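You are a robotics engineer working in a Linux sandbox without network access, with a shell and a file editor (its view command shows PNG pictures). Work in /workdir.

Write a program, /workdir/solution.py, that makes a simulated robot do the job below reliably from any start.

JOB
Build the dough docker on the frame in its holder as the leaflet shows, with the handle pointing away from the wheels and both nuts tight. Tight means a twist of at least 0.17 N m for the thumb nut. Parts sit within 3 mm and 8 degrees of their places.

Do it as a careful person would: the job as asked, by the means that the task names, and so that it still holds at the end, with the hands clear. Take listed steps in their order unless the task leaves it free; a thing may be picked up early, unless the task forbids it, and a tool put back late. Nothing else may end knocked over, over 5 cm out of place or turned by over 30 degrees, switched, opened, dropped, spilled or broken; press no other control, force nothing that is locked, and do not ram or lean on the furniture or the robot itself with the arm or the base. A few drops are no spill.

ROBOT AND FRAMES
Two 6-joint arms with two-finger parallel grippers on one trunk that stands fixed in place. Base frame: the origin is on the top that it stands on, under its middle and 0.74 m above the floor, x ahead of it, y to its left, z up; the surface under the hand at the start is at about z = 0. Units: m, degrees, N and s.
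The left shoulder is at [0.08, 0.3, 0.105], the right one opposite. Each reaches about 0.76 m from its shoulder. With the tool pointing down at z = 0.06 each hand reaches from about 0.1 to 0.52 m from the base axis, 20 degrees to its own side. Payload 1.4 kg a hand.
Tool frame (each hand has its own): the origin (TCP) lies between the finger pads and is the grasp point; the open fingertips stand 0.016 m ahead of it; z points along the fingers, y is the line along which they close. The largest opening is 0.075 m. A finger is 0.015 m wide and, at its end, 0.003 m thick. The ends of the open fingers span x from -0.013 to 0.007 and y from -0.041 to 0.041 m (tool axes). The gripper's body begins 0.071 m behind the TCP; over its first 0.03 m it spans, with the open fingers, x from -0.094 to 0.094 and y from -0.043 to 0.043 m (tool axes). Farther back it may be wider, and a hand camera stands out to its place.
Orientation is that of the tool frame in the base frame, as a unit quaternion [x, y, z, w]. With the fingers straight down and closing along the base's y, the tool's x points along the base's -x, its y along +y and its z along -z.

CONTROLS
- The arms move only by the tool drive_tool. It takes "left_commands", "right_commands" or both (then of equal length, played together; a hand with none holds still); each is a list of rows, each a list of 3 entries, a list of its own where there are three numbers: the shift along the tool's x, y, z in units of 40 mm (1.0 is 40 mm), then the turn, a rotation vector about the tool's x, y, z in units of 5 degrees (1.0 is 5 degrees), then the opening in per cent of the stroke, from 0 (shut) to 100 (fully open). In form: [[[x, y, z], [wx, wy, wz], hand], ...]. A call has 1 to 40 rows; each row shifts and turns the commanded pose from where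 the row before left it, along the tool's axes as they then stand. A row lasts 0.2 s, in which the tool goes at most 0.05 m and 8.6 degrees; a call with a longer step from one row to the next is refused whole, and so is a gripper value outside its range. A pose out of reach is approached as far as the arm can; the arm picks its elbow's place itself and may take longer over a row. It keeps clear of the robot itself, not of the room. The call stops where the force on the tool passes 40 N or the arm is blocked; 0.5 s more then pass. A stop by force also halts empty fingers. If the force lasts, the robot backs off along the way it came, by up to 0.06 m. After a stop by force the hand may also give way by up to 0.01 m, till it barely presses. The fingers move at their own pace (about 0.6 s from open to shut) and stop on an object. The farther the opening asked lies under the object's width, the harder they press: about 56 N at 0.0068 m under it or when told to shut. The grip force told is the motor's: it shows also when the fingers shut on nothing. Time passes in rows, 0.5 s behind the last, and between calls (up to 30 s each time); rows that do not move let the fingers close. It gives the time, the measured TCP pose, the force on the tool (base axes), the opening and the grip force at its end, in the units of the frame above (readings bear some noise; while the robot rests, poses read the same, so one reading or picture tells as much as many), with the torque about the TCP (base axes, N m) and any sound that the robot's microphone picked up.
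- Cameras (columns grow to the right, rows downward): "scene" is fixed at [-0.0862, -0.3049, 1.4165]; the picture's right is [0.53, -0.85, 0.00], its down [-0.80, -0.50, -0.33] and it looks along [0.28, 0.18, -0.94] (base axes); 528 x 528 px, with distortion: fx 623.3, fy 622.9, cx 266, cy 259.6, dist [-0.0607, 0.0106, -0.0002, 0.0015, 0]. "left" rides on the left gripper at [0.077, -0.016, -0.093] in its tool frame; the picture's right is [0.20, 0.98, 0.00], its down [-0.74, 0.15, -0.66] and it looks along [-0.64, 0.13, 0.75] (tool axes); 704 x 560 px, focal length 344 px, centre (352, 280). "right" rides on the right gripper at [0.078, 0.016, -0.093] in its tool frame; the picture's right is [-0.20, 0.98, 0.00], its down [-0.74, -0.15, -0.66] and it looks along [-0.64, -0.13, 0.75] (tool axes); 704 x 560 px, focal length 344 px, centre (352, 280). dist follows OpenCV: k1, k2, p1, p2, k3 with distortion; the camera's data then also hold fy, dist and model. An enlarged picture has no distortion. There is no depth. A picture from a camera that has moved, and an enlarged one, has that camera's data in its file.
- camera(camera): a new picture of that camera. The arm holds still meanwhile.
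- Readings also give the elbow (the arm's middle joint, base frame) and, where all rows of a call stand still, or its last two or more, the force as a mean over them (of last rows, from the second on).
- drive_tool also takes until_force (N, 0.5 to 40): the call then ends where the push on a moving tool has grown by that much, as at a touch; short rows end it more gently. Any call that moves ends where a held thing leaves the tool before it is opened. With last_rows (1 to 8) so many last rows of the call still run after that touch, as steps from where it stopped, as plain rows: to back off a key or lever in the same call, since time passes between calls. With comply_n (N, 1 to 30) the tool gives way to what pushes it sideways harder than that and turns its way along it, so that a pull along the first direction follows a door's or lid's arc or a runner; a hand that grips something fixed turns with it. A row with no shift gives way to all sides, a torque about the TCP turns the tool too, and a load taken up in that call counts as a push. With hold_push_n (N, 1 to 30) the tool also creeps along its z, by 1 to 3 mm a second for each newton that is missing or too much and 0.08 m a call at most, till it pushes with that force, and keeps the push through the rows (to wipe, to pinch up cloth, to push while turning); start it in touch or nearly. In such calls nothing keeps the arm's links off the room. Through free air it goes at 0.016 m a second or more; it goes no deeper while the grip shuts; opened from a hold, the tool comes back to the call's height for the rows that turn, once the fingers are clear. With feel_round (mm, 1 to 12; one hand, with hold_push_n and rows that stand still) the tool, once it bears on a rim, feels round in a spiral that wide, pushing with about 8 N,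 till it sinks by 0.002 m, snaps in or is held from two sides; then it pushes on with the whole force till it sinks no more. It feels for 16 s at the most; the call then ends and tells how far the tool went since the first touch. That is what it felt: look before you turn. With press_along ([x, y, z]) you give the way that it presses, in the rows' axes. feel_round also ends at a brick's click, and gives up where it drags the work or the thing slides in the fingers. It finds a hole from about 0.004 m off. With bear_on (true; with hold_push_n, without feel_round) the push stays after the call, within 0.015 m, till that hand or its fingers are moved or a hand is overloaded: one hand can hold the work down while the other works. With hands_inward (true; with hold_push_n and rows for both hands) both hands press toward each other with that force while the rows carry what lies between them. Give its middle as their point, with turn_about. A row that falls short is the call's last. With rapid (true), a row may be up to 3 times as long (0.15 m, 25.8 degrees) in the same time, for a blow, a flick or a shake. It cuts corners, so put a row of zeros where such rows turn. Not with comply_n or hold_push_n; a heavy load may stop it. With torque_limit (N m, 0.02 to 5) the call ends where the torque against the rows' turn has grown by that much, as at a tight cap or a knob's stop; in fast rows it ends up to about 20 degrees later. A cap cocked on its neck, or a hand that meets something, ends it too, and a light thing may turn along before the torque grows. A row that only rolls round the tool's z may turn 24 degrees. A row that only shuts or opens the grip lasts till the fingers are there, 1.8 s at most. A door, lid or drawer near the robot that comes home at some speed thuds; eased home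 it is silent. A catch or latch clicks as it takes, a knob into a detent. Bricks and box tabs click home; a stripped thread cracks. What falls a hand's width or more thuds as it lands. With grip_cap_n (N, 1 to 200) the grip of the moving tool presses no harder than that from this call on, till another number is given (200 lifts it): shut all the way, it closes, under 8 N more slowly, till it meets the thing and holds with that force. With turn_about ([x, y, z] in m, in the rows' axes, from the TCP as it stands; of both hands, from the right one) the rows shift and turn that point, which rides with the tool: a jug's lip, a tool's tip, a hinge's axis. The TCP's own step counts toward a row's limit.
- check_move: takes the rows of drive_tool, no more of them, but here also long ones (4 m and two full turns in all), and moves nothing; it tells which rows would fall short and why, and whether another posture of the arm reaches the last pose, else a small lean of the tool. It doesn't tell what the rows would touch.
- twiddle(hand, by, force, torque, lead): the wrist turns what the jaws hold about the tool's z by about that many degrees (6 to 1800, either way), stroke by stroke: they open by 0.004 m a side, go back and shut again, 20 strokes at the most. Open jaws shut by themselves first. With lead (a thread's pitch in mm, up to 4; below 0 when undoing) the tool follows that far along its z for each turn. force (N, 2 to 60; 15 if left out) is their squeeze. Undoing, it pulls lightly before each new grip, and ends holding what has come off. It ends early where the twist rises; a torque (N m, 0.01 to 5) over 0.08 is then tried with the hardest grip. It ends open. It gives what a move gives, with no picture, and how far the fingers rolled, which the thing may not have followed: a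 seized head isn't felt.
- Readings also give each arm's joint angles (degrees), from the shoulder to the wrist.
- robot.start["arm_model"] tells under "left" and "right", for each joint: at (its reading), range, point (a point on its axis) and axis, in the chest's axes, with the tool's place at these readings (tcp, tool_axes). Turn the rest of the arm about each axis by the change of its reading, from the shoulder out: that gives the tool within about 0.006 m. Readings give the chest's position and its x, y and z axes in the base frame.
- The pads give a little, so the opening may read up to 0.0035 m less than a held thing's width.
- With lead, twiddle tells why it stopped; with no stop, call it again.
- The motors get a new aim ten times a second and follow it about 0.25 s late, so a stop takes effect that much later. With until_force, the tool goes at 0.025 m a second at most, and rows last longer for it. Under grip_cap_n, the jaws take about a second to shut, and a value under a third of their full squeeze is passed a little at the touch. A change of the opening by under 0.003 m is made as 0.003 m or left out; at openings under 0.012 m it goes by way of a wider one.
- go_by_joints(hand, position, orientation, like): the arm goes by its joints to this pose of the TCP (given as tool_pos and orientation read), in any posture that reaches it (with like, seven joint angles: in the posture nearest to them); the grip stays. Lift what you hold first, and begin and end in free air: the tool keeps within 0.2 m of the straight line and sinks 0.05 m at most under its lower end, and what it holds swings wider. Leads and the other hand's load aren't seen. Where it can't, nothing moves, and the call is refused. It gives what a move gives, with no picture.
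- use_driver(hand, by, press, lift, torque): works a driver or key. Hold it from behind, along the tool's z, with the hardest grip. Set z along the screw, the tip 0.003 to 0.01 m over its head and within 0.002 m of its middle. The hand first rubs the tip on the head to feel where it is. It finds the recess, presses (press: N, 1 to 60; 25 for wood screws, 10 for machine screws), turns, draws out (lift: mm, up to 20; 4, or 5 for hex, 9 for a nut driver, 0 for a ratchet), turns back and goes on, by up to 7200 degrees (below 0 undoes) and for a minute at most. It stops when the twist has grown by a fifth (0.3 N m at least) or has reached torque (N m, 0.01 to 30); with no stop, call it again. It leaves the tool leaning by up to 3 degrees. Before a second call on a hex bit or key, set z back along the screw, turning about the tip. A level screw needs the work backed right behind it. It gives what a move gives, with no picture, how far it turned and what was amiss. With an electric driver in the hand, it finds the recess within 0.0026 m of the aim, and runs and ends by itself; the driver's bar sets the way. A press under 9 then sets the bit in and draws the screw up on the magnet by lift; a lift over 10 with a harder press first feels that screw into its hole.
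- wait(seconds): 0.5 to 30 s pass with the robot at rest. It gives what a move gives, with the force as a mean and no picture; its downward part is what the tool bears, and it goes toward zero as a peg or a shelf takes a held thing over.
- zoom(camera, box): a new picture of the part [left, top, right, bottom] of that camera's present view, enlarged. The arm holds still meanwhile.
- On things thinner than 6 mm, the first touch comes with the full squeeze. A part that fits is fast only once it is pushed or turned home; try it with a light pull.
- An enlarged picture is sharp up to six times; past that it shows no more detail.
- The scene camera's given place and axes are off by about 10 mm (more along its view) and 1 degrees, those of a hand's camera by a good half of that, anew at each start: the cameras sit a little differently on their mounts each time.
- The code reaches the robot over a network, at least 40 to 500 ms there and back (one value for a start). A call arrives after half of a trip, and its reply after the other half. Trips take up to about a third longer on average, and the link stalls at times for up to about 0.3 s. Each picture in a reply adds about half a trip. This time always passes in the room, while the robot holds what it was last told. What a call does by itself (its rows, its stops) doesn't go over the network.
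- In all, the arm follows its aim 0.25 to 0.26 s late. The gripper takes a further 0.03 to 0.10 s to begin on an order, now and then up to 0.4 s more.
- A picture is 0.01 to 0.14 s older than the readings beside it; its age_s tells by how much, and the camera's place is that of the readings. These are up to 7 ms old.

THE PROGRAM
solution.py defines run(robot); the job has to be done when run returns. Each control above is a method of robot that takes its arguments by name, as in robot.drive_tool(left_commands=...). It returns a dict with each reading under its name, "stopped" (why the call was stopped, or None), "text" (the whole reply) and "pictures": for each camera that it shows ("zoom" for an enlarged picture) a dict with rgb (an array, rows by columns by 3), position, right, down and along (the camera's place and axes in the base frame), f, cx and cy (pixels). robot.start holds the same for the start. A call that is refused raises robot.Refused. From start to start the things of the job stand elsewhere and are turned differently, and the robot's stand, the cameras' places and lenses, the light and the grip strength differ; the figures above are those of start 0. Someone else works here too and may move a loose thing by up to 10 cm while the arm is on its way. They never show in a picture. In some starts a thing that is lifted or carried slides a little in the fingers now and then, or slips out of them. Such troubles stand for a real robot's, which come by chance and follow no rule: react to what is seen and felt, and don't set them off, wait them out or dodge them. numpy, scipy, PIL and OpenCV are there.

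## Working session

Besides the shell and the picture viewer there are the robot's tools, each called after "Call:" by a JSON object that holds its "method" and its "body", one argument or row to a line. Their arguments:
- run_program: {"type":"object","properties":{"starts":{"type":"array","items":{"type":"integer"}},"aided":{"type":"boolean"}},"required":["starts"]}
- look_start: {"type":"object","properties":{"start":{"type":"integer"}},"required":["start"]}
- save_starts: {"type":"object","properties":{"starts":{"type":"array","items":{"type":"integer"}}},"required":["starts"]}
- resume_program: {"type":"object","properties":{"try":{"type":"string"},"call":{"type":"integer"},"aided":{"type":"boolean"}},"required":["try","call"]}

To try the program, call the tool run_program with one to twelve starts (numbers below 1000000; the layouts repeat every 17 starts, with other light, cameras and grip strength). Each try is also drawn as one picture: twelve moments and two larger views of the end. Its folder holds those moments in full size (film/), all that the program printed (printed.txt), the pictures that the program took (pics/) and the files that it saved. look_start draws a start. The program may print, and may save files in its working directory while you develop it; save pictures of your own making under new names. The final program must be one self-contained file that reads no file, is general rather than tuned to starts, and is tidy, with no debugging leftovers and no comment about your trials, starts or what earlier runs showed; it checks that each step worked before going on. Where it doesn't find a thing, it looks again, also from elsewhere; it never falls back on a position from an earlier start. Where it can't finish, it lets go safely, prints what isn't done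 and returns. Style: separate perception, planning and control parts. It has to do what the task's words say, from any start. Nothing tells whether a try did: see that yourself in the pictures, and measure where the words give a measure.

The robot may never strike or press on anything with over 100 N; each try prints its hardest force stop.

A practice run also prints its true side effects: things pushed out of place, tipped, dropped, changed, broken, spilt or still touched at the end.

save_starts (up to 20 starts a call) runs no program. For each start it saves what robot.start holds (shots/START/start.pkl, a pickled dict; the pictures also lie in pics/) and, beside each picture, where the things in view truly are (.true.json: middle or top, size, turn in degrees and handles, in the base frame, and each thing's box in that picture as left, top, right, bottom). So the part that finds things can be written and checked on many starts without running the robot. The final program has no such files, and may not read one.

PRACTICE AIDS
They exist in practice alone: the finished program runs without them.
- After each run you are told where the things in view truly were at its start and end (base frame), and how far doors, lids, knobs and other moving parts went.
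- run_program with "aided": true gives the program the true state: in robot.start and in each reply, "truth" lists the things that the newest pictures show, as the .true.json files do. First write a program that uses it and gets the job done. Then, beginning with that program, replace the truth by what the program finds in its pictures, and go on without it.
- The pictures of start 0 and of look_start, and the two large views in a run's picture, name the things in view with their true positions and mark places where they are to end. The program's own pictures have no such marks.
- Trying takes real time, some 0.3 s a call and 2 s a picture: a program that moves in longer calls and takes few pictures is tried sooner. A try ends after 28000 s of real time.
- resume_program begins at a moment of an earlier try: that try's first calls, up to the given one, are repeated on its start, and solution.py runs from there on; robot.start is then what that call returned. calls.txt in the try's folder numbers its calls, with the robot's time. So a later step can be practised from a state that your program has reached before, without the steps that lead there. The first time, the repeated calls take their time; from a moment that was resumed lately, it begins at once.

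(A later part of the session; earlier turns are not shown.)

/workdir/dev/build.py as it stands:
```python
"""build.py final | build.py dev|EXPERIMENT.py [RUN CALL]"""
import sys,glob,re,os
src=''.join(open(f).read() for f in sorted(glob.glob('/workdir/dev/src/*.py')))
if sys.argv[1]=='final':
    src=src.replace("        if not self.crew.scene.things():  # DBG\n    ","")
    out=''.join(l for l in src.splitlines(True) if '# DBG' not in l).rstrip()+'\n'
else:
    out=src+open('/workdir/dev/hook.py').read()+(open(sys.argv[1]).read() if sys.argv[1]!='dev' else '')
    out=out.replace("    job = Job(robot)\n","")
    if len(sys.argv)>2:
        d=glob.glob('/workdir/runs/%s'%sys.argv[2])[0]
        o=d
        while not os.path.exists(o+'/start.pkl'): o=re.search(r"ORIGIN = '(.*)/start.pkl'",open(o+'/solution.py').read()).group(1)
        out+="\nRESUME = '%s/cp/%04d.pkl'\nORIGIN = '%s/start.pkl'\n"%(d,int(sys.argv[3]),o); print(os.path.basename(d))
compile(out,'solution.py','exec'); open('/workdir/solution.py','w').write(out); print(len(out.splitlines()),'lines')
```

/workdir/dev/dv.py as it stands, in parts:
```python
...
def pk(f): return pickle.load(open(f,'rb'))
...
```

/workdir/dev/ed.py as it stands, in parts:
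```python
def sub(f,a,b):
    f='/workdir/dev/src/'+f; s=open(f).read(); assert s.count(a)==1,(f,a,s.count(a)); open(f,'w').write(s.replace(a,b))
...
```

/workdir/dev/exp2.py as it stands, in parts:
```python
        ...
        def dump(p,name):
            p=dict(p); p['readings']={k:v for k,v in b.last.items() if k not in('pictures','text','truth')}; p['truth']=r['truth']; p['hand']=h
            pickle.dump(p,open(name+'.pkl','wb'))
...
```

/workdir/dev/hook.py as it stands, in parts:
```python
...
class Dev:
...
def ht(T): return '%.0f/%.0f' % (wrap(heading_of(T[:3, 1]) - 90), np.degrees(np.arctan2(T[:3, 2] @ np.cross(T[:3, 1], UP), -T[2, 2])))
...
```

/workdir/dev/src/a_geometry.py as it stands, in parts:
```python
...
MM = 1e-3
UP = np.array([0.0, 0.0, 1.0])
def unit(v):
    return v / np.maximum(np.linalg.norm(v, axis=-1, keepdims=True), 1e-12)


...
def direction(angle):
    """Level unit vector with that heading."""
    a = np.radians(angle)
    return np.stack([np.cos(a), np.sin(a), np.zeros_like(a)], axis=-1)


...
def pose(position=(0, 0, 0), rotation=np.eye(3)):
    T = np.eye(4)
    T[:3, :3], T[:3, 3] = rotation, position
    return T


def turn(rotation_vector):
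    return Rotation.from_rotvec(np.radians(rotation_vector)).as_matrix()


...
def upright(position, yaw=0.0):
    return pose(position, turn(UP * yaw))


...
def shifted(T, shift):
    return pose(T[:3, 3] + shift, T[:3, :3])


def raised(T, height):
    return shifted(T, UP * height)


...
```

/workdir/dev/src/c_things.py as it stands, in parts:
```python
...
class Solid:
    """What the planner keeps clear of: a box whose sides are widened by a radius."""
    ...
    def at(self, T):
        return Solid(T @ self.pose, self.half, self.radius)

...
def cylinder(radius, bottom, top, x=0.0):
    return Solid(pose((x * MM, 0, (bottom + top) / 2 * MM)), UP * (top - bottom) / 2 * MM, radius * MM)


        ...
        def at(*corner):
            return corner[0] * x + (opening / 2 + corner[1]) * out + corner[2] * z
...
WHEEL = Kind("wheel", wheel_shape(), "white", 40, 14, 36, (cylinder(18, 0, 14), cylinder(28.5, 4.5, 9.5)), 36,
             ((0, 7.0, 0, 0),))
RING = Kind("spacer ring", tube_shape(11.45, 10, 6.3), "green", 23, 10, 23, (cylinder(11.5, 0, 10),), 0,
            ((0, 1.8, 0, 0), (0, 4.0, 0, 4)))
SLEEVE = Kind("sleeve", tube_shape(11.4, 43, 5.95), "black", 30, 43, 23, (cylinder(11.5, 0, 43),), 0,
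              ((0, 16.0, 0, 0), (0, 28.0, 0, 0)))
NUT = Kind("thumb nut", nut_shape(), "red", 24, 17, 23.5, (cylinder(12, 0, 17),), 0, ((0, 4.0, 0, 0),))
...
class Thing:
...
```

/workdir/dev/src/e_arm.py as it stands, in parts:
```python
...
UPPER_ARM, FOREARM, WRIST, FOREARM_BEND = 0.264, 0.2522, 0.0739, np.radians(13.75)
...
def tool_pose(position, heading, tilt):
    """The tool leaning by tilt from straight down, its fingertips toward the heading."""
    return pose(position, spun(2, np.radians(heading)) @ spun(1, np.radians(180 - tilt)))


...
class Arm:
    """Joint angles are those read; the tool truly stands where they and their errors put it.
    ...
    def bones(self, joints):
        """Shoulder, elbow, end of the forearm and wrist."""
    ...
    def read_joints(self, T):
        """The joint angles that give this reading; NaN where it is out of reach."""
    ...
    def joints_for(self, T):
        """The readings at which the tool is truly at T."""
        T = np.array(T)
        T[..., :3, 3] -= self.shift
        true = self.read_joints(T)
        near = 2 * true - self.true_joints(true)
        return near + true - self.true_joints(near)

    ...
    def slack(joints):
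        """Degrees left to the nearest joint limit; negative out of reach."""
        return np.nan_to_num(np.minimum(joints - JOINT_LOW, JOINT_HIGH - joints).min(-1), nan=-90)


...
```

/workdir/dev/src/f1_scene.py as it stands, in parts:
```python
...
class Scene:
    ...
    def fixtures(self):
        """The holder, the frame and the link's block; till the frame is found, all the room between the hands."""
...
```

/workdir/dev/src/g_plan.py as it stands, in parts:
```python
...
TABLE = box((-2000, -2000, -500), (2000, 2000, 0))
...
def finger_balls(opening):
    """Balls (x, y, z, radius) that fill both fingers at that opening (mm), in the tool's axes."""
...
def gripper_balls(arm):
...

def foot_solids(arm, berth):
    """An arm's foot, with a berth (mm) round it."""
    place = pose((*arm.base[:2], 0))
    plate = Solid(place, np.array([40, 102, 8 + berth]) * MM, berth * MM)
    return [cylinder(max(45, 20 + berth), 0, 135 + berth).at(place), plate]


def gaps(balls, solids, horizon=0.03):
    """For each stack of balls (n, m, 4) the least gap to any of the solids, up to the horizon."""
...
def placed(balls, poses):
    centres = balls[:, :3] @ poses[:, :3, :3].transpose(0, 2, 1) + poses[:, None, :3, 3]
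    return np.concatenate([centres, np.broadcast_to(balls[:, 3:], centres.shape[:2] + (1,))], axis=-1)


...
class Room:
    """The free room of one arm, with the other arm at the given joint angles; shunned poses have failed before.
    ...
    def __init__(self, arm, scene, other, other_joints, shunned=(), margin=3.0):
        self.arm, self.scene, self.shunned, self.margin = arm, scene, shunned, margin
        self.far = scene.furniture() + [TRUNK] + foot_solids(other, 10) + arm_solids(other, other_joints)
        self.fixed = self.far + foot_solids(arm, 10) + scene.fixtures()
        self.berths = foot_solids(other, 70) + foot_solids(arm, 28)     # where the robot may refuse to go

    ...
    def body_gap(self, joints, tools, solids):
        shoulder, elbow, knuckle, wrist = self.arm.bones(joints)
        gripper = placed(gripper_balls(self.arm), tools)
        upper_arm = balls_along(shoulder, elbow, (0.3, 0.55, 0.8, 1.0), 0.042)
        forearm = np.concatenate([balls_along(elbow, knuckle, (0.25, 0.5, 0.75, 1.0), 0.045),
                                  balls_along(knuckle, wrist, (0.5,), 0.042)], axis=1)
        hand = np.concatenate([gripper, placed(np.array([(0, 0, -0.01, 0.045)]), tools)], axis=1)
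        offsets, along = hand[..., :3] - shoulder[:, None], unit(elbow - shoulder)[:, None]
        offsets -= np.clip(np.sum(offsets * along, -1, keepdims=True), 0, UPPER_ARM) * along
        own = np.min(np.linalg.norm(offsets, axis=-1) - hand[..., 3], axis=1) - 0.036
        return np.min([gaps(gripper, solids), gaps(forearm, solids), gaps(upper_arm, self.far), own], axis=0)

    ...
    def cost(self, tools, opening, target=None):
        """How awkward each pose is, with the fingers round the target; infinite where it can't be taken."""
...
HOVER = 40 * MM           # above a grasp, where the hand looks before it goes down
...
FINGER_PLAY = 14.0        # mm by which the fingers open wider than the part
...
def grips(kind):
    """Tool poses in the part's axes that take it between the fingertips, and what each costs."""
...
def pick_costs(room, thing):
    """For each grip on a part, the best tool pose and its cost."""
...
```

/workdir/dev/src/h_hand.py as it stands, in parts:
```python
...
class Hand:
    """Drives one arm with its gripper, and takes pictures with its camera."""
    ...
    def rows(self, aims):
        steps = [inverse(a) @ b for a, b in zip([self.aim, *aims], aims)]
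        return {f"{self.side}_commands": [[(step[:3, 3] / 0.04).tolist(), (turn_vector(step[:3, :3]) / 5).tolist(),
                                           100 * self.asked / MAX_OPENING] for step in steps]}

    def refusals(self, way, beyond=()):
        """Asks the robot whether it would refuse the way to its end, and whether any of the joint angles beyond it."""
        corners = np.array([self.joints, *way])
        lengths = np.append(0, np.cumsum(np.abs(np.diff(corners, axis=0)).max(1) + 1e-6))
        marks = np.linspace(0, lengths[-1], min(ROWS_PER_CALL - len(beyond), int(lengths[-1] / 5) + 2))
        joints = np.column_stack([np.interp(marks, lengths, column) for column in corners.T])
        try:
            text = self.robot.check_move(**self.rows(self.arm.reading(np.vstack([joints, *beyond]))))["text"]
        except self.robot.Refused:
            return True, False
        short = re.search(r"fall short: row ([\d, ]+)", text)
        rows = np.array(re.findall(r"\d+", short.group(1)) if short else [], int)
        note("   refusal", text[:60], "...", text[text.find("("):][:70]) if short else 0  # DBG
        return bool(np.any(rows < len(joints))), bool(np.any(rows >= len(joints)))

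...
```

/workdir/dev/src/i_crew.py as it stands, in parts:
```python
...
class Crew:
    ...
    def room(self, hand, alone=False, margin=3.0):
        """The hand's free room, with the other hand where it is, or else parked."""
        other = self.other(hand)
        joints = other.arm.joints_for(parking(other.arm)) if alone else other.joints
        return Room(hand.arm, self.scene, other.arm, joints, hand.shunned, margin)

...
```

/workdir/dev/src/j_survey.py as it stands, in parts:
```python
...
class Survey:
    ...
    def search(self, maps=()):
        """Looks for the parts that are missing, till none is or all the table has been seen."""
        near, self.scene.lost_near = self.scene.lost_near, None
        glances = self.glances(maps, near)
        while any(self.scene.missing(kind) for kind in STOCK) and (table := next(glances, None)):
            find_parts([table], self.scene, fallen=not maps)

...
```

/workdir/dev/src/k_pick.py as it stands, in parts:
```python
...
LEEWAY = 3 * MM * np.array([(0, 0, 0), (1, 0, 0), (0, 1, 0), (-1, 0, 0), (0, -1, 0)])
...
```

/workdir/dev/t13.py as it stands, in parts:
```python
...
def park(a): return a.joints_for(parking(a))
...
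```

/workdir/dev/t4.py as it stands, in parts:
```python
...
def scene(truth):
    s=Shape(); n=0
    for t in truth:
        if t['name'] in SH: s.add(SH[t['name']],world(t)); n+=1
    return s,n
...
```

View /tmp/a.png

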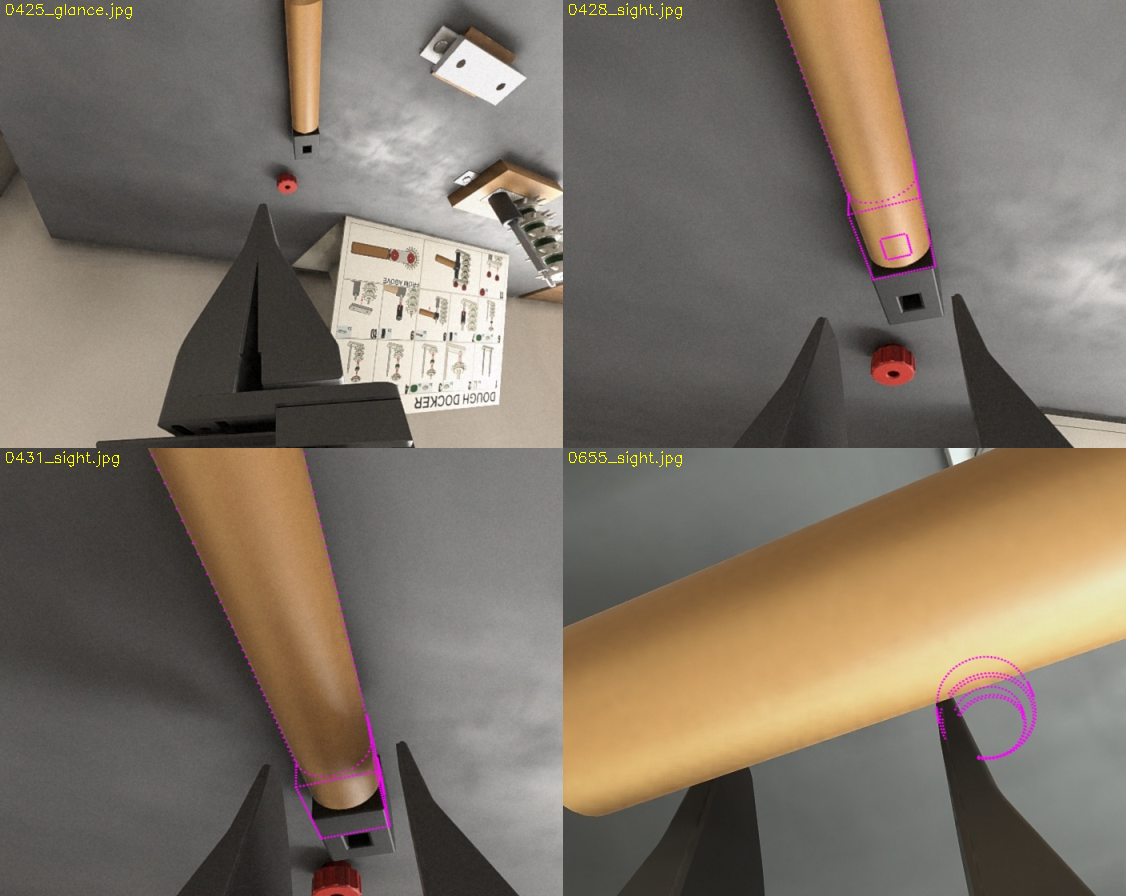

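```bash
cd /workdir/dev && export OMP_NUM_THREADS=1 && cat > x20.py <<'E'
def run(robot):
    hands=[Hand(robot,s) for s in ('left','right')]; hand=hands[0]; arm=hand.arm; out=[]
    for r,az in ((58,-8),(68,52),(80,0),(95,30)):
        spot=np.append(arm.base[:2],0)+direction(float(az))*r*MM
        C=[]
        for h,t,roll in itertools.product(range(-180,180,15),range(-40,41,10),(-20,-10,0,10,20)):
            R=tool_pose((0,0,0),h+az,t)[:3,:3]; R=turn(direction(float(h+az))*roll)@R
            T=pose(spot+UP*8*MM-R@np.array([0,0,12*MM]),R)
            j=arm.read_joints(T)
            if arm.slack(j)>1: C.append((h,t,roll,T,j))
        C=[C[i] for i in np.random.default_rng(0).permutation(len(C))[:300]]
        print(r,len(C))
        for k in range(0,len(C),5):
            aims=[];marks=[]
            for h,t,roll,T,j in C[k:k+5]:
                far=shifted(T,direction(float(az))*.09+UP*.01)
                if not arm.slack(arm.read_joints(far))>0: far=shifted(T,direction(float(az))*.05)
                aims+=[far,T]; marks.append(len(aims))
            for i in range(len(marks)):
                safe=tool_pose(spot+direction(float(az))*.17+UP*.06,az,10)
                try: text=robot.check_move(**hand.rows([safe]+aims[2*i:2*i+2]))['text']
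                except robot.Refused as e: text='REFUSED '+str(e)
                out.append((r,az,*C[k+i],text))
    pickle.dump(out,open('out.pkl','wb'))
E
python build.py x20.py
```

```text
2534 lines
```

Call:
{"method": "run_program", "body": {
  "starts": [5],
  "aided": true
}}

```text
start 5: the program ran to its end; ended at 75 s after 1200 calls; force stops 0; side effects: none; picture: runs/024_start5/film.png
truly, at the start (base frame, m): docker wheel middle [0.326, 0.272, 0.007], turned 77.0 degrees; spacer ring middle [0.427, 0.12, 0.005], turned 160.0 degrees; docker wheel middle [0.434, 0.492, 0.007], turned 41.0 degrees; spacer ring middle [0.33, 0.177, 0.005], turned 118.0 degrees; docker wheel middle [0.194, 0.418, 0.007], turned 172.0 degrees; spacer ring middle [0.643, 0.263, 0.005], turned 160.0 degrees; docker wheel middle [0.457, 0.224, 0.007], turned -115.0 degrees; spacer ring middle [0.385, 0.215, 0.005], turned -91.0 degrees; docker wheel middle [0.633, 0.367, 0.007], turned 120.0 degrees; long sleeve middle [0.11, -0.19, 0.021], turned -117.0 degrees; long sleeve middle [0.395, -0.045, 0.021], turned 175.0 degrees; docker handle middle [0.435, -0.27, 0.013], turned 102.0 degrees; top link middle [0.343, -0.214, 0.016], turned -90.0 degrees; thumb nut middle [0.522, -0.191, 0.009], turned 60.0 degrees; thumb nut middle [0.424, -0.426, 0.009], turned 23.0 degrees; docker frame middle [0.45, -0.01, 0.081], turned -90.0 degrees
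truly, at the end (base frame, m): docker wheel middle [0.326, 0.272, 0.007], turned 77.0 degrees; spacer ring middle [0.427, 0.12, 0.005], turned 160.0 degrees; docker wheel middle [0.434, 0.492, 0.007], turned 41.0 degrees; spacer ring middle [0.33, 0.177, 0.005], turned 118.0 degrees; docker wheel middle [0.194, 0.418, 0.007], turned 172.0 degrees; spacer ring middle [0.643, 0.263, 0.005], turned 160.0 degrees; docker wheel middle [0.457, 0.224, 0.007], turned -115.0 degrees; spacer ring middle [0.385, 0.215, 0.005], turned -91.0 degrees; docker wheel middle [0.633, 0.367, 0.007], turned 120.0 degrees; long sleeve middle [0.11, -0.19, 0.021], turned -117.0 degrees; long sleeve middle [0.395, -0.045, 0.021], turned 175.0 degrees; docker handle middle [0.435, -0.27, 0.013], turned 102.0 degrees; top link middle [0.343, -0.214, 0.016], turned -90.0 degrees; thumb nut middle [0.522, -0.191, 0.009], turned 60.0 degrees; thumb nut middle [0.424, -0.426, 0.009], turned 23.0 degrees; docker frame middle [0.45, -0.01, 0.081], turned -90.0 degrees
58 300
68 300
80 300
95 300
```

```bash
cd /workdir/dev && export OMP_NUM_THREADS=1 && cat > t46.py <<'E'
from t13 import *
import collections
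np.set_printoptions(precision=0,linewidth=220,suppress=True)
out=pk('/workdir/runs/024_start5/out.pkl')
st=pk('/workdir/shots/5/start.pkl'); arms=[Arm(h,st) for h in ('left','right')]; s=Scene(); s.holder=s.frame=upright((.45,0,0),-90); room=Room(arms[0],s,arms[1],park(arms[1]))
print(collections.Counter(re.sub(r'[\d.]+','#',o[-1])[:130] for o in out).most_common(8))
for r in (58,68,80,95):
    ok=[o for o in out if o[0]==r and 'fall short' not in o[-1] and 'REFUSED' not in o[-1]]
    print(r,len(ok))
    ok.sort(key=lambda o:abs(o[4])+abs(o[3])/100)
    for o in ok[:14]:
        j=o[6][None]; T=o[5][None]
        print('   h',o[2],'t',o[3],'roll',o[4],o[6],'gap %.0f'%(room.body_gap(j,T,room.fixed)[0]/MM),'berth %.0f'%(gaps(placed(gripper_balls(arms[0]),T),room.berths)[0]/MM))
E
python t46.py
```

```text
[("left hand would fall short: row # (row #: the arm would meet the robot's body; short by # m and # degrees; no clear posture reache", 824), ("left hand would fall short: row #, # (row #: the arm would meet the robot's body; short by # m and # degrees; no clear posture rea", 288), ('every row is in reach', 86), ('left hand would fall short: row #, # (row #: joint # at its end (# is at the shoulder); short by # m and # degrees; no clear postu', 2)]
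58 10
   h 45 t -40 roll 0 [ 25.  12. 141.  67.  -8.  -9.] gap 1 berth 11
   h 30 t -20 roll 10 [  2.  -9. 146.  65.   2. -22.] gap 7 berth 4
   h 15 t -30 roll 10 [ -5.   4. 142.  66.   3. -15.] gap 1 berth 3
   h 30 t -40 roll 10 [  8.  15. 138.  68.  -1. -17.] gap 15 berth 25
   h 15 t -40 roll 10 [ -2.  15. 137.  69.   2. -14.] gap 8 berth 19
   h 0 t -40 roll 10 [-13.  15. 137.  68.   4. -10.] gap -1 berth 12
   h 15 t -10 roll 20 [-22. -15. 148.  65.  12. -33.] gap 6 berth 6
   h 0 t -20 roll 20 [-26.  -5. 145.  65.  12. -24.] gap 0 berth -2
   h 0 t -40 roll 20 [-18.  17. 137.  69.   8. -21.] gap 15 berth 23
   h -15 t -40 roll 20 [-29.  16. 138.  69.  11. -18.] gap 3 berth 8
68 3
   h -45 t -30 roll -20 [ 35.   8. 139.  68.  -2.  34.] gap 13 berth 10
   h -45 t -40 roll -20 [ 30.  18. 135.  70.   1.  30.] gap 16 berth 11
   h -30 t -40 roll -20 [ 41.  19. 134.  71.  -2.  27.] gap 10 berth 2
80 29
   h 30 t -30 roll 0 [ 18.   5. 139.  65.  -6. -10.] gap 6 berth 13
   h 60 t -40 roll 0 [ 40.  13. 139.  66. -13. -16.] gap 22 berth 7
   h 15 t -40 roll 0 [ 10.  18. 133.  70.  -3.  -4.] gap 6 berth 29
   h 0 t -40 roll 0 [  0.  18. 132.  70.   0.   0.] gap 1 berth 25
   h 30 t 0 roll 10 [ -2. -26. 150.  62.   8. -32.] gap 6 berth 11
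   h 30 t -20 roll 10 [  9.  -4. 142.  64.   2. -23.] gap 21 berth 20
   h 0 t -30 roll 10 [ -6.   8. 137.  67.   5. -11.] gap 2 berth 11
   h -60 t -30 roll -10 [-31.   4. 141.  66.   6.  30.] gap 11 berth 14
   h 30 t -30 roll 10 [ 12.   8. 137.  67.  -1. -20.] gap 25 berth 30
   h 75 t -40 roll 10 [ 45.  12. 141.  67. -12. -29.] gap 14 berth -9
   h 15 t -40 roll -10 [ 15.  18. 133.  69.  -8.   6.] gap -3 berth 22
   h 45 t -40 roll 10 [ 25.  17. 135.  69.  -6. -22.] gap 28 berth 30
   h 45 t -40 roll -10 [ 35.  15. 137.  67. -14.  -2.] gap -2 berth 14
   h 30 t -40 roll -10 [ 24.  17. 135.  68. -11.   2.] gap -3 berth 20
95 44
   h 30 t -20 roll 0 [ 46.  -3. 140.  62.  -5. -14.] gap 11 berth 10
   h 0 t -30 roll 0 [ 30.  10. 134.  67.  -0.  -0.] gap -0 berth 17
   h -75 t -30 roll 0 [-14.  -1. 144.  63.  15.  28.] gap 9 berth 8
   h 15 t -30 roll 0 [ 39.   9. 134.  66.  -3.  -6.] gap 7 berth 23
   h 15 t -40 roll 0 [ 39.  20. 129.  71.  -4.  -4.] gap 17 berth 26
   h -75 t -40 roll 0 [-17.  11. 141.  65.  18.  22.] gap 5 berth 17
   h -45 t -40 roll 0 [  2.  17. 133.  68.  11.  13.] gap 3 berth 26
   h 15 t -20 roll 10 [ 30.   0. 138.  64.   4. -17.] gap 15 berth 18
   h 45 t -30 roll 10 [ 50.   9. 135.  67.  -4. -26.] gap 30 berth 16
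   h -15 t -30 roll -10 [ 27.  11. 133.  67.  -2.  16.] gap 0 berth 18
   h -45 t -30 roll -10 [ 10.   9. 135.  67.   4.  26.] gap 15 berth 25
   h -60 t -30 roll -10 [  1.   7. 138.  66.   7.  32.] gap 23 berth 29
   h -30 t -40 roll 10 [  7.  19. 131.  69.  12.  -1.] gap 1 berth 26
   h -75 t -40 roll -10 [-12.  14. 138.  67.  14.  31.] gap 27 berth 30
```

```bash
cd /workdir/dev && export OMP_NUM_THREADS=1 && cat > t47.py <<'E'
from t13 import *
np.set_printoptions(precision=0,linewidth=220,suppress=True)
out=pk('/workdir/runs/024_start5/out.pkl')
st=pk('/workdir/shots/5/start.pkl'); arm=Arm('left',st)
place=pose((*arm.base[:2],0)); col=[cylinder(45,0,145).at(place)]; plate=[Solid(place,np.array([40,102,8])*MM,0)]
rows=[]
for o in out:
    j=o[6][None]; T=o[5][None]; m=re.search(r'row 3: ([^;]*); short by ([\d.]+) m',o[-1]); first=re.search(r'fall short: row ([\d, ]+)',o[-1])
    if first and first.group(1).strip()!='3': continue
    short=float(re.search(r'short by ([\d.]+)',o[-1]).group(1)) if first else 0
    g=placed(gripper_balls(arm),T); f=placed(finger_balls(75),T); f0=placed(finger_balls(0),T)
    sh,el,kn,wr=arm.bones(j); hand=np.concatenate([g,placed(np.array([(0,0,-.01,.045)]),T)],1)
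    off,al=hand[...,:3]-sh[:,None],unit(el-sh)[:,None]; off-=np.clip(np.sum(off*al,-1,keepdims=True),0,UPPER_ARM)*al
    own=(np.linalg.norm(off,axis=-1)-hand[...,3]-.036)[0]
    rows.append((o[0],o[2],o[3],o[4],short*1e3,gaps(g[:,:19],col,.1)[0]*1e3,gaps(g[:,19:],col,.1)[0]*1e3,gaps(f,col,.1)[0]*1e3,gaps(f,plate,.1)[0]*1e3,gaps(f0,plate,.1)[0]*1e3,own[:19].min()*1e3,own[19:-1].min()*1e3,own[-1]*1e3))
R=np.array(rows); print(len(R)); print('r h t roll short | body-col cam-col fing-col fing-plate shut-plate own-body own-cam own-tip')
ok=R[:,4]==0
print('accepted min',R[ok,5:].min(0)); print('accepted 10%',np.percentile(R[ok,5:],10,axis=0))
bad=R[~ok&(R[:,[5,6,10,11]].min(1)>2)]; print(len(bad)); print(bad[np.argsort(-bad[:,[5,6,10,11]].min(1))][:30].round())
print(R[ok&(R[:,0]<70)].round())
E
python t47.py
```

```text
910
r h t roll short | body-col cam-col fing-col fing-plate shut-plate own-body own-cam own-tip
accepted min [ 13.   1. -11.  -3.  -2.   6.  -3.   7.]
accepted 10% [32. 14.  1.  4. 10. 22.  1. 15.]
125
[[  68.   45.  -40.   20.   55.   48.   61.   -2.    6.   -2.   41.   48.   22.]
 [  68.   30.  -40.   20.   51.   55.   54.    7.    6.   -2.   48.   40.   22.]
 [  95.   75.  -40.   10.   20.   42.   73.   10.    1.   16.   38.   61.   37.]
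 [  95.   75.  -30.   20.   13.   45.   91.   12.    7.   27.   36.   83.   37.]
 [  68.   30.  -30.   20.   49.   44.   43.    6.    6.   -2.   36.   35.   19.]
 [  95.   60.  -30.    0.   19.   41.   43.   14.    1.   33.   35.   35.   34.]
 [  58.   45.  -40.   20.    6.   39.   51.  -11.    6.   11.   33.   41.   16.]
 [  95.   90.  -40.   20.   35.   37.   94.   10.    8.    7.   32.   85.   38.]
 [  95.   75.  -20.   20.   11.   39.   89.   12.    8.   35.   30.   85.   35.]
 [  95.   75.  -30.   10.   20.   35.   70.   10.    2.   25.   28.   65.   35.]
 [  68.   45.  -30.   10.   57.   34.   32.   -3.   -0.   -2.   27.   27.   17.]
 [  95.   90.  -30.   20.   30.   33.   94.   10.    9.   18.   26.   85.   36.]
 [  80.   75.  -30.   20.    4.   31.   76.   -3.    7.   36.   24.   71.   27.]
 [  80.  -75.  -30.  -20.    6.   31.   44.   -3.    7.   36.   24.   38.   27.]
 [  68.   15.  -30.   20.   41.   49.   31.   16.    6.   -2.   41.   23.   19.]
 [  58.   60.  -40.   10.   13.   26.   35.  -18.   -1.   12.   23.   27.   15.]
 [  68.   30.  -40.   10.   47.   53.   38.    7.   -1.   -2.   48.   22.   21.]
 [  95.   90.  -20.   20.   26.   30.   93.   11.    9.   26.   22.   84.   35.]
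 [  95. -105.   30.  -20.    6.   31.  100.   12.    8.   37.   21.   93.   35.]
 [  80.  -90.  -40.  -20.   20.   25.   47.   -5.    6.   30.   20.   39.   28.]
 [  95.  -60.    0.  -20.    4.   30.   45.   15.   20.   35.   20.   42.   31.]
 [  95. -105.  -40.  -20.    4.   22.   60.    6.    8.   38.   19.   54.   38.]
 [  95.  -90.   30.  -20.    7.   29.   92.   10.   10.   36.   19.   82.   33.]
 [  95.  -90.  -10.  -20.    7.   28.   71.   11.   12.   36.   19.   69.   33.]
 [  95.   90.   20.   20.   10.   29.   96.   11.   13.   36.   18.   86.   32.]
 [  68.   60.  -30.   10.   59.   24.   38.  -12.   -0.   -2.   18.   36.   17.]
 [  68.   30.  -30.   10.   49.   42.   24.    7.   -0.   -2.   35.   18.   17.]
 [  95.   90.   10.   20.   10.   27.   93.   11.   12.   36.   17.   84.   32.]
 [  95.  -90.    0.  -20.    8.   27.   77.   11.   12.   36.   17.   72.   32.]
 [  68.   15.  -20.   20.   41.   37.   20.   16.    7.   -2.   28.   17.   15.]]
[[ 58.  15. -10.  20.   0.  13.   9.   8.  12.  10.   6.  12.   7.]
 [ 58.   0. -40.  20.   0.  52.  28.  17.   5.  10.  47.  15.  16.]
 [ 58.  30. -40.  10.   0.  44.  28.  -1.   3.  10.  40.  16.  15.]
 [ 58.  15. -30.  10.   0.  39.   6.   8.   9.  10.  33.   1.  12.]
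 [ 58.  45. -40.   0.   0.  35.  14. -11.  -2.  11.  33.   1.  14.]
 [ 58.  30. -20.  10.   0.  21.   7.  -1.   3.  10.  13.   9.   9.]
 [ 58.  15. -40.  10.   0.  50.  22.   9.   9.  10.  46.   8.  15.]
 [ 58.   0. -40.  10.   0.  52.  15.  18.   5.  10.  48.  -1.  15.]
 [ 58. -15. -40.  20.   0.  50.  17.   9.  -2.  10.  47.   3.  15.]
 [ 58.   0. -20.  20.   0.  29.   1.  17.   5.  10.  21.   0.   9.]
 [ 68. -45. -40. -20.   0.  48.  33.  -2.  -2.  -2.  41.  16.  22.]
 [ 68. -45. -30. -20.   0.  38.  22.  -3.  -2.  -2.  30.  13.  19.]
 [ 68. -30. -40. -20.   0.  55.  30.   7.  -3.  -2.  48.  10.  22.]]
```

```bash
cd /workdir/dev && export OMP_NUM_THREADS=1 && cat > /tmp/e4.py <<'E'
import sys; sys.path.insert(0,'/workdir/dev')
from ed import *
sub('g_plan','''def foot_solids(arm, berth):
    """An arm's foot, with a berth (mm) round it."""
    place = pose((*arm.base[:2], 0))
    plate = Solid(place, np.array([40, 102, 8 + berth]) * MM, berth * MM)
    return [cylinder(max(45, 20 + berth), 0, 135 + berth).at(place), plate]
''','''def foot_solids(arm, berth):
    """An arm's column and the flat plate under it, with a berth (mm) round them."""
    place = pose((*arm.base[:2], 0))
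    plate = Solid(place, np.array([40, 102, 8 + berth]) * MM, berth * MM)
    return [cylinder(max(38, 20 + berth), 0, 135 + berth).at(place), plate]
''')
sub('g_plan','self.fixed = self.far + foot_solids(arm, 10) + scene.fixtures()','self.fixed = self.far + foot_solids(arm, 5)[:1] + scene.fixtures()')
sub('g_plan','own = np.min(np.linalg.norm(offsets, axis=-1) - hand[..., 3], axis=1) - 0.036','own = np.min(np.linalg.norm(offsets, axis=-1) - hand[..., 3], axis=1) - 0.032')
E
cat ed.py; python /tmp/e4.py; cat > x21.py <<'E'
def run(robot):
    crew=Crew(robot); hand=crew.hands[0]; arm=hand.arm; s=crew.scene; s.holder=s.frame=upright((.45,0,0),-90)
    for h in crew.hands: crew.park(h)
    for kind,r,az in [(WHEEL,68,52)]+[(k,r,az) for k in (RING,WHEEL) for r,az in ((58,-8),(62,-35),(75,-55),(90,-62),(90,62),(110,-75))]:
        th=Thing(kind,upright(np.append(arm.base[:2],0)+direction(float(az))*r*MM)); s.loose=[th]; hand.shunned.clear(); o=''
        for n in range(40):
            room=crew.room(hand,alone=True); picks,cost=pick_costs(room,th); k=cost.argmin()
            if np.isinf(cost[k]): break
            hand.asked=kind.width+FINGER_PLAY
            way=crew.way(hand,raised(picks[k],HOVER),[shifted(picks[k],x) for x in LEEWAY])
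            if way is not None: o='OK %s cost %.0f'%(ht(picks[k]),cost[k]); break
            hand.shunned.append(picks[k])
        print(kind.name,r,az,n,o)
Dev.log=open('/dev/null','w')
E
python build.py x21.py
```

```text
def sub(f,a,b):
    f='/workdir/dev/src/'+f; s=open(f).read(); assert s.count(a)==1,(f,a,s.count(a)); open(f,'w').write(s.replace(a,b))
def between(f,a,b,new):
    f='/workdir/dev/src/'+f; s=open(f).read(); i=s.index(a); j=s.index(b,i) if b else len(s); open(f,'w').write(s[:i]+new+s[j:])
2524 linesTraceback (most recent call last):
  File "/tmp/e4.py", line 3, in <module>
    sub('g_plan','''def foot_solids(arm, berth):
    ~~~^^^^^^^^^^^^^^^^^^^^^^^^^^^^^^^^^^^^^^^^^
        """An arm's foot, with a berth (mm) round it."""
        ^^^^^^^^^^^^^^^^^^^^^^^^^^^^^^^^^^^^^^^^^^^^^^^^
    ...<7 lines>...
        return [cylinder(max(38, 20 + berth), 0, 135 + berth).at(place), plate]
        ^^^^^^^^^^^^^^^^^^^^^^^^^^^^^^^^^^^^^^^^^^^^^^^^^^^^^^^^^^^^^^^^^^^^^^^
    ''')
    ^^^^
  File "/workdir/dev/ed.py", line 2, in sub
    f='/workdir/dev/src/'+f; s=open(f).read(); assert s.count(a)==1,(f,a,s.count(a)); open(f,'w').write(s.replace(a,b))
                               ~~~~^^^
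FileNotFoundError: [Errno 2] No such file or directory: '/workdir/dev/src/g_plan'
```

Call:
{"method": "run_program", "body": {
  "starts": [5],
  "aided": true
}}

```text
start 5: the program ran to its end; ended at 7 s after 4 calls; force stops 0; side effects: none; picture: runs/025_start5/film.png
truly, at the start (base frame, m): docker wheel middle [0.326, 0.272, 0.007], turned 77.0 degrees; spacer ring middle [0.427, 0.12, 0.005], turned 160.0 degrees; docker wheel middle [0.434, 0.492, 0.007], turned 41.0 degrees; spacer ring middle [0.33, 0.177, 0.005], turned 118.0 degrees; docker wheel middle [0.194, 0.418, 0.007], turned 172.0 degrees; spacer ring middle [0.643, 0.263, 0.005], turned 160.0 degrees; docker wheel middle [0.457, 0.224, 0.007], turned -115.0 degrees; spacer ring middle [0.385, 0.215, 0.005], turned -91.0 degrees; docker wheel middle [0.633, 0.367, 0.007], turned 120.0 degrees; long sleeve middle [0.11, -0.19, 0.021], turned -117.0 degrees; long sleeve middle [0.395, -0.045, 0.021], turned 175.0 degrees; docker handle middle [0.435, -0.27, 0.013], turned 102.0 degrees; top link middle [0.343, -0.214, 0.016], turned -90.0 degrees; thumb nut middle [0.522, -0.191, 0.009], turned 60.0 degrees; thumb nut middle [0.424, -0.426, 0.009], turned 23.0 degrees; docker frame middle [0.45, -0.01, 0.081], turned -90.0 degrees
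truly, at the end (base frame, m): docker wheel middle [0.326, 0.272, 0.007], turned 77.0 degrees; spacer ring middle [0.427, 0.12, 0.005], turned 160.0 degrees; docker wheel middle [0.434, 0.492, 0.007], turned 41.0 degrees; spacer ring middle [0.33, 0.177, 0.005], turned 118.0 degrees; docker wheel middle [0.194, 0.418, 0.007], turned 172.0 degrees; spacer ring middle [0.643, 0.263, 0.005], turned 160.0 degrees; docker wheel middle [0.457, 0.224, 0.007], turned -115.0 degrees; spacer ring middle [0.385, 0.215, 0.005], turned -91.0 degrees; docker wheel middle [0.633, 0.367, 0.007], turned 120.0 degrees; long sleeve middle [0.11, -0.19, 0.021], turned -117.0 degrees; long sleeve middle [0.395, -0.045, 0.021], turned 175.0 degrees; docker handle middle [0.435, -0.27, 0.013], turned 102.0 degrees; top link middle [0.343, -0.214, 0.016], turned -90.0 degrees; thumb nut middle [0.522, -0.191, 0.009], turned 60.0 degrees; thumb nut middle [0.424, -0.426, 0.009], turned 23.0 degrees; feed bridge middle [0.23, 0.87, 0.045], turned -93.0 degrees
wheel 68 52 0 
spacer ring 58 -8 0 
spacer ring 62 -35 0 
spacer ring 75 -55 0 
spacer ring 90 -62 0 
spacer ring 90 62 0 
spacer ring 110 -75 0 
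wheel 58 -8 0 
wheel 62 -35 0 
wheel 75 -55 0 
wheel 90 -62 0 
wheel 90 62 0 
wheel 110 -75 0
```

```bash
cd /workdir/dev && export OMP_NUM_THREADS=1 && sed -i "s/sub('g_plan',/sub('g_plan.py',/" /tmp/e4.py && python /tmp/e4.py && cat > t48.py <<'E'
from t13 import *
st=pk('/workdir/shots/5/start.pkl'); arms=[Arm(h,st) for h in ('left','right')]; s=Scene(); s.holder=s.frame=upright((.45,0,0),-90); arm=arms[0]
for kind,r,az in [(WHEEL,68,52)]+[(k,r,az) for k in (RING,WHEEL,SLEEVE,NUT) for r,az in ((58,-8),(62,-35),(75,-55),(90,-62),(90,62),(110,-75),(80,0))]:
    th=Thing(kind,upright(np.append(arm.base[:2],0)+direction(float(az))*r*MM)); s.loose=[th]; o=''
    for a,b in (arms,arms[::-1]):
      for m in (3,1):
        room=Room(a,s,b,park(b),margin=m); picks,cost=pick_costs(room,th); k=cost.argmin(); o+='  | %s m%d '%(a.side[0],m)+('%s c%.0f n%d'%(ht(picks[k]),cost[k],np.isfinite(cost).sum()) if np.isfinite(cost[k]) else '-')
    print(kind.name,r,az,o)
E
python t48.py
```

```text
wheel 68 52   | l m3 -  | l m1 -  | r m3 -  | r m1 -
spacer ring 58 -8   | l m3 -  | l m1 -  | r m3 -  | r m1 -
spacer ring 62 -35   | l m3 -  | l m1 -  | r m3 -  | r m1 -
spacer ring 75 -55   | l m3 -  | l m1 -  | r m3 -  | r m1 -
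spacer ring 90 -62   | l m3  -20/ -5 c18 n15  | l m1  -20/ -5 c18 n19  | r m3 -  | r m1 -
spacer ring 90 62   | l m3 -250/-10 c18 n15  | l m1 -250/-10 c18 n19  | r m3 -  | r m1 -
spacer ring 110 -75   | l m3  -40/ 15 c15 n29  | l m1  -40/ 15 c15 n32  | r m3 -  | r m1 -
spacer ring 80 0   | l m3   10/-40 c18 n1  | l m1   30/-35 c15 n5  | r m3 -230/ 50 c60 n1  | r m1 -230/ 50 c60 n2
wheel 58 -8   | l m3 -  | l m1 -  | r m3 -  | r m1 -
wheel 62 -35   | l m3 -  | l m1 -  | r m3 -  | r m1 -
wheel 75 -55   | l m3 -  | l m1 -  | r m3 -  | r m1 -
wheel 90 -62   | l m3    0/-25 c18 n6  | l m1    0/-25 c18 n7  | r m3 -  | r m1 -
wheel 90 62   | l m3 -252/-25 c19 n6  | l m1 -252/-25 c19 n8  | r m3 -  | r m1 -
wheel 110 -75   | l m3  -72/-30 c17 n13  | l m1  -72/-30 c17 n16  | r m3 -  | r m1 -
wheel 80 0   | l m3 -  | l m1   36/-40 c19 n1  | r m3 -  | r m1 -
sleeve 58 -8   | l m3 -  | l m1 -  | r m3 -220/ 60 c51 n1  | r m1 -220/ 60 c51 n3
sleeve 62 -35   | l m3 -  | l m1 -  | r m3 -220/ 60 c43 n5  | r m1 -220/ 60 c43 n7
sleeve 75 -55   | l m3 -  | l m1 -  | r m3 -240/ 55 c35 n7  | r m1 -240/ 55 c35 n8
sleeve 90 -62   | l m3  -30/-30 c13 n10  | l m1  -30/-25 c13 n13  | r m3 -250/ 55 c31 n9  | r m1 -250/ 55 c31 n9
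sleeve 90 62   | l m3   90/-30 c13 n10  | l m1   90/-25 c13 n13  | r m3 -  | r m1 -
sleeve 110 -75   | l m3  -40/ 10 c6 n33  | l m1  -40/ 10 c6 n34  | r m3 -240/ 50 c28 n10  | r m1 -240/ 50 c28 n11
sleeve 80 0   | l m3 -  | l m1    0/-45 c14 n2  | r m3 -230/ 60 c44 n4  | r m1 -230/ 60 c44 n6
thumb nut 58 -8   | l m3 -  | l m1 -  | r m3 -  | r m1 -
thumb nut 62 -35   | l m3 -  | l m1 -  | r m3 -  | r m1 -
thumb nut 75 -55   | l m3 -  | l m1 -  | r m3 -  | r m1 -
thumb nut 90 -62   | l m3  -10/-10 c18 n8  | l m1  -20/ -5 c18 n9  | r m3 -  | r m1 -
thumb nut 90 62   | l m3 -250/-10 c18 n7  | l m1 -250/-10 c18 n9  | r m3 -  | r m1 -
thumb nut 110 -75   | l m3  -40/ 15 c15 n15  | l m1  -40/ 15 c15 n16  | r m3 -  | r m1 -
thumb nut 80 0   | l m3   10/-40 c16 n1  | l m1   30/-35 c15 n2  | r m3 -230/ 50 c58 n1  | r m1 -230/ 50 c58 n1
```

```bash
cd /workdir/dev && export OMP_NUM_THREADS=1 && cat > t49.py <<'E'
from t13 import *
np.set_printoptions(precision=0,linewidth=220,suppress=True)
st=pk('/workdir/shots/5/start.pkl'); arms=[Arm(h,st) for h in ('left','right')]; arm=arms[0]
place=pose((*arm.base[:2],0)); col=[cylinder(45,0,145).at(place)]
def parts(T,opening):
    j=arm.read_joints(T)[None]; T=T[None]
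    g=placed(gripper_balls(arm),T); f=placed(finger_balls(opening),T)
    sh,el,kn,wr=arm.bones(j); hand=np.concatenate([g,placed(np.array([(0,0,-.01,.045)]),T)],1)
    off,al=hand[...,:3]-sh[:,None],unit(el-sh)[:,None]; off-=np.clip(np.sum(off*al,-1,keepdims=True),0,UPPER_ARM)*al
    own=(np.linalg.norm(off,axis=-1)-hand[...,3]-.036)[0]
    return np.array([gaps(g[:,19:],col,.1)[0],gaps(f,col,.1)[0],own[19:-1].min(),gaps(g,[TABLE],.1)[0]])*1e3
for r in (58,68):
  spot=np.append(arm.base[:2],0)+direction(0.)*r*MM
  for h in (30,45,60,75,90):
    o=''
    for t in (-30,-40,-45):
        G=grips(RING)[0][list(range(-50,61,5)).index(t)]
        T=upright(spot,h)@G
        o+=' | t%d '%t+str(parts(T,37))+str(parts(raised(T,.04),37)[[0,2]])
    print(r,h,o)
E
python t49.py; sed -n 1,14p /workdir/runs/023_start2/log.txt | cut -c1-100;  grep -v '  > ' ../runs/023_start2/log.txt | awk '$1>=311 && $1<=326' | cut -c1-150
```

```text
58 30  | t-30 [ -5.  -4. -10.  22.][19. -4.] | t-40 [11. -3. -5.  3.][28. -2.] | t-45 [21. -2. -1. -7.][34. -0.]
58 45  | t-30 [ 1. -8. -2. 22.][21.  4.] | t-40 [13. -7.  0.  3.][29.  4.] | t-45 [21. -6.  2. -7.][34.  4.]
58 60  | t-30 [  6. -10.   6.  22.][24. 11.] | t-40 [14. -9.  5.  3.][30.  8.] | t-45 [20. -9.  5. -7.][34.  7.]
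58 75  | t-30 [ 11. -10.  13.  22.][27. 18.] | t-40 [ 14. -10.   8.   3.][30. 12.] | t-45 [18. -9.  7. -7.][32. 10.]
58 90  | t-30 [ 15. -14.  18.  22.][29. 23.] | t-40 [ 13. -11.  11.   3.][30. 14.] | t-45 [ 15. -10.   8.  -7.][30. 11.]
68 30  | t-30 [ 4.  6. -4. 22.][23.  2.] | t-40 [21.  7.  2.  3.][35.  5.] | t-45 [31.  8.  6. -7.][42.  6.]
68 45  | t-30 [10.  2.  5. 22.][27. 11.] | t-40 [23.  3.  8.  3.][36. 11.] | t-45 [31.  4. 10. -7.][42. 11.]
68 60  | t-30 [16.  0. 14. 22.][30. 19.] | t-40 [24.  1. 13.  3.][37. 16.] | t-45 [30.  1. 13. -7.][41. 15.]
68 75  | t-30 [21.  0. 21. 22.][34. 26.] | t-40 [24.  0. 16.  3.][37. 20.] | t-45 [28.  1. 15. -7.][40. 18.]
68 90  | t-30 [25. -6. 27. 22.][37. 32.] | t-40 [23. -2. 19.  3.][37. 23.] | t-45 [25. -1. 16. -7.][37. 19.]
   6     3 mount left 0.64 [ 1.8  5.1 -1.6]
  12     6 mount right 0.6 [-1.2  3.7  6.9]
  50    40 holder 0.76 549 
  56    50 calib left 0.8 760 211
  60    53 calib left 0.75 797 265
  64    56 calib left 0.57 369 93
  68    61 calib left 0.63 405 116
  72    64 calib left 0.61 354 94
  72    64 errors [-0.  -0.1 -0.  -3.  -0.3 -0.3  0.  -0.  -0.3 -0.3 -0.   0.1] [402.  -58.7 -90.1]
  78    74 calib right 0.78 869 277
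  82    77 calib right 0.77 792 284
  86    80 calib right 0.67 383 129
  90    85 calib right 0.67 366 130
  94    89 calib right 0.65 347 102
 311   375 sight spacer ring 0.77 [1.2 2.  5.2] est-true [-0.1  5.7  5.2] yaw -0.0 true tilt 0 est 0.0
 313   376 sight spacer ring 0.8 [ 0.2 -0.1 -0.4] est-true [0.  5.5 4.8] yaw -0.0 true tilt 0 est 0.0
 314   378    settle [ 2.6 -1.1 -1.4]
 315   379    settle [ 2.4 -1.5  0.4]
 316   379 sight spacer ring 0.83 [-0.5 -0.1  0.1] est-true [-0.5  5.4  4.9] yaw -0.0 true tilt 0 est 0.0
 317   381    settle [ 2.4 -0.4  0.5]
 318   382    settle [ 2.2 -0.5  0.5]
 319   382    settle [ 1.6 -1.2 -1.6]
 320   384 gripped 21.7 20.6
 322   386 held 0.77 194 [-0.4 -0.4 -0.4] [-0.4  0.7 -0. ] est-true [0.8 4.8 5.4] yaw 0.0 true tilt 0 est 0.8
 322   386 seat 150/-40 1.28
 325   394 held 0.78 191 [-0.1 -0.2 -0.2] [-1.   0.5  0. ] est-true [4.2 2.2 1. ] yaw -0.0 true tilt 1 est 1.2
 325   394 frame 0.59 686 [-19.6   3.6 166.5] lean [ 1.1 -0.9] est-true [4.2 2.4 2.1] yaw -0.6 true tilt 0 est 0.3
 325   394 fused [-19.6   3.6 166.5] lean [ 1.1 -0.9] true mid [-20.    4.  172.5] tilt 1 frame tilt 0
```

```bash
cd /workdir/dev && export OMP_NUM_THREADS=1 && sed -i 's/cylinder(max(38, 20 + berth), 0, 135 + berth)/cylinder(20 + berth, 0, 135 + berth)/; s/foot_solids(arm, 5)\[:1\]/foot_solids(arm, 10)[:1]/; s/\[TRUNK\] + foot_solids(other, 10)/[TRUNK] + foot_solids(other, 20)[:1]/' src/g_plan.py && python t48.py | grep -v -E " (90|110) " && python build.py x21.py
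```

```text
wheel 68 52   | l m3 -  | l m1 -  | r m3 -  | r m1 -
spacer ring 58 -8   | l m3 -  | l m1 -  | r m3 -  | r m1  -40/-40 c85 n4
spacer ring 62 -35   | l m3 -  | l m1 -  | r m3 -220/ 50 c64 n2  | r m1 -220/ 50 c64 n6
spacer ring 75 -55   | l m3 -  | l m1 -  | r m3 -240/ 45 c56 n4  | r m1 -240/ 45 c56 n10
spacer ring 80 0   | l m3   10/-40 c18 n1  | l m1   30/-35 c15 n5  | r m3 -230/ 50 c60 n1  | r m1 -230/ 50 c60 n2
wheel 58 -8   | l m3 -  | l m1 -  | r m3 -  | r m1 -
wheel 62 -35   | l m3 -  | l m1 -  | r m3 -216/ 50 c59 n2  | r m1 -216/ 50 c59 n3
wheel 75 -55   | l m3 -  | l m1 -  | r m3 -252/ 50 c54 n3  | r m1 -252/ 50 c54 n4
wheel 80 0   | l m3 -  | l m1   36/-40 c19 n1  | r m3 -  | r m1 -
sleeve 58 -8   | l m3 -  | l m1 -  | r m3 -220/ 60 c52 n2  | r m1 -220/ 60 c52 n5
sleeve 62 -35   | l m3 -  | l m1 -  | r m3 -220/ 60 c43 n8  | r m1 -220/ 60 c43 n12
sleeve 75 -55   | l m3 -  | l m1 -  | r m3 -240/ 55 c35 n12  | r m1 -240/ 55 c35 n14
sleeve 80 0   | l m3 -  | l m1    0/-45 c14 n2  | r m3 -230/ 60 c44 n4  | r m1 -230/ 60 c44 n6
thumb nut 58 -8   | l m3 -  | l m1 -  | r m3 -  | r m1  -40/-40 c83 n2
thumb nut 62 -35   | l m3 -  | l m1 -  | r m3 -220/ 50 c62 n2  | r m1 -220/ 50 c62 n3
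thumb nut 75 -55   | l m3 -  | l m1 -  | r m3 -240/ 45 c56 n3  | r m1 -240/ 45 c56 n5
thumb nut 80 0   | l m3   10/-40 c16 n1  | l m1   30/-35 c15 n2  | r m3 -230/ 50 c58 n1  | r m1 -230/ 50 c58 n1
2524 lines
```

```bash
cd /workdir/dev && export OMP_NUM_THREADS=1 && cat > t50.py <<'E'
from t13 import *
np.set_printoptions(precision=0,linewidth=220,suppress=True)
st=pk('/workdir/shots/5/start.pkl'); arms=[Arm(h,st) for h in ('left','right')]; arm=arms[0]; s=Scene(); s.holder=s.frame=upright((.45,0,0),-90)
spot=np.append(arm.base[:2],0)+direction(0.)*58*MM; th=Thing(RING,upright(spot)); s.loose=[th]; room=Room(arm,s,arms[1],park(arms[1]))
for h in (45,60,75):
  for t in (-30,-35):
    T=(upright(spot,h)@grips(RING)[0][list(range(-50,61,5)).index(t)])
    o=''
    for z in (0,.02,.04):
        X=raised(T,z)[None]; j=arm.joints_for(X); sh,el,kn,wr=arm.bones(j)
        hand=placed(np.array([(0,0,-.01,.045)]),X); off,al=hand[...,:3]-sh[:,None],unit(el-sh)[:,None]; off-=np.clip(np.sum(off*al,-1,keepdims=True),0,UPPER_ARM)*al
        o+=' | c%.0f slack %.0f body %.0f fing %.0f tip %.0f'%(room.cost(X,37,th)[0],arm.slack(j)[0],room.body_gap(j,X,room.fixed+[TABLE])[0]/MM,gaps(placed(finger_balls(37),X),room.fixed)[0]/MM,(np.linalg.norm(off)-.045-.032)/MM)
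    print(h,t,o)
E
python t50.py
```

```text
45 -30  | cinf slack 22 body 2 fing 7 tip 13 | cinf slack 16 body -3 fing 7 tip -3 | cinf slack 11 body -17 fing 7 tip -17
45 -35  | cinf slack 21 body 3 fing 8 tip 15 | cinf slack 16 body -1 fing 8 tip -1 | cinf slack 10 body -15 fing 8 tip -15
60 -30  | c18 slack 23 body 10 fing 5 tip 14 | cinf slack 17 body -3 fing 5 tip -3 | cinf slack 11 body -17 fing 5 tip -17
60 -35  | c20 slack 22 body 9 fing 5 tip 15 | cinf slack 16 body -1 fing 5 tip -1 | cinf slack 10 body -15 fing 5 tip -15
75 -30  | cinf slack 23 body 1 fing 5 tip 14 | cinf slack 17 body -8 fing 5 tip -2 | cinf slack 11 body -16 fing 5 tip -16
75 -35  | c25 slack 23 body 8 fing 5 tip 15 | cinf slack 16 body -1 fing 5 tip -1 | cinf slack 10 body -15 fing 5 tip -15
```

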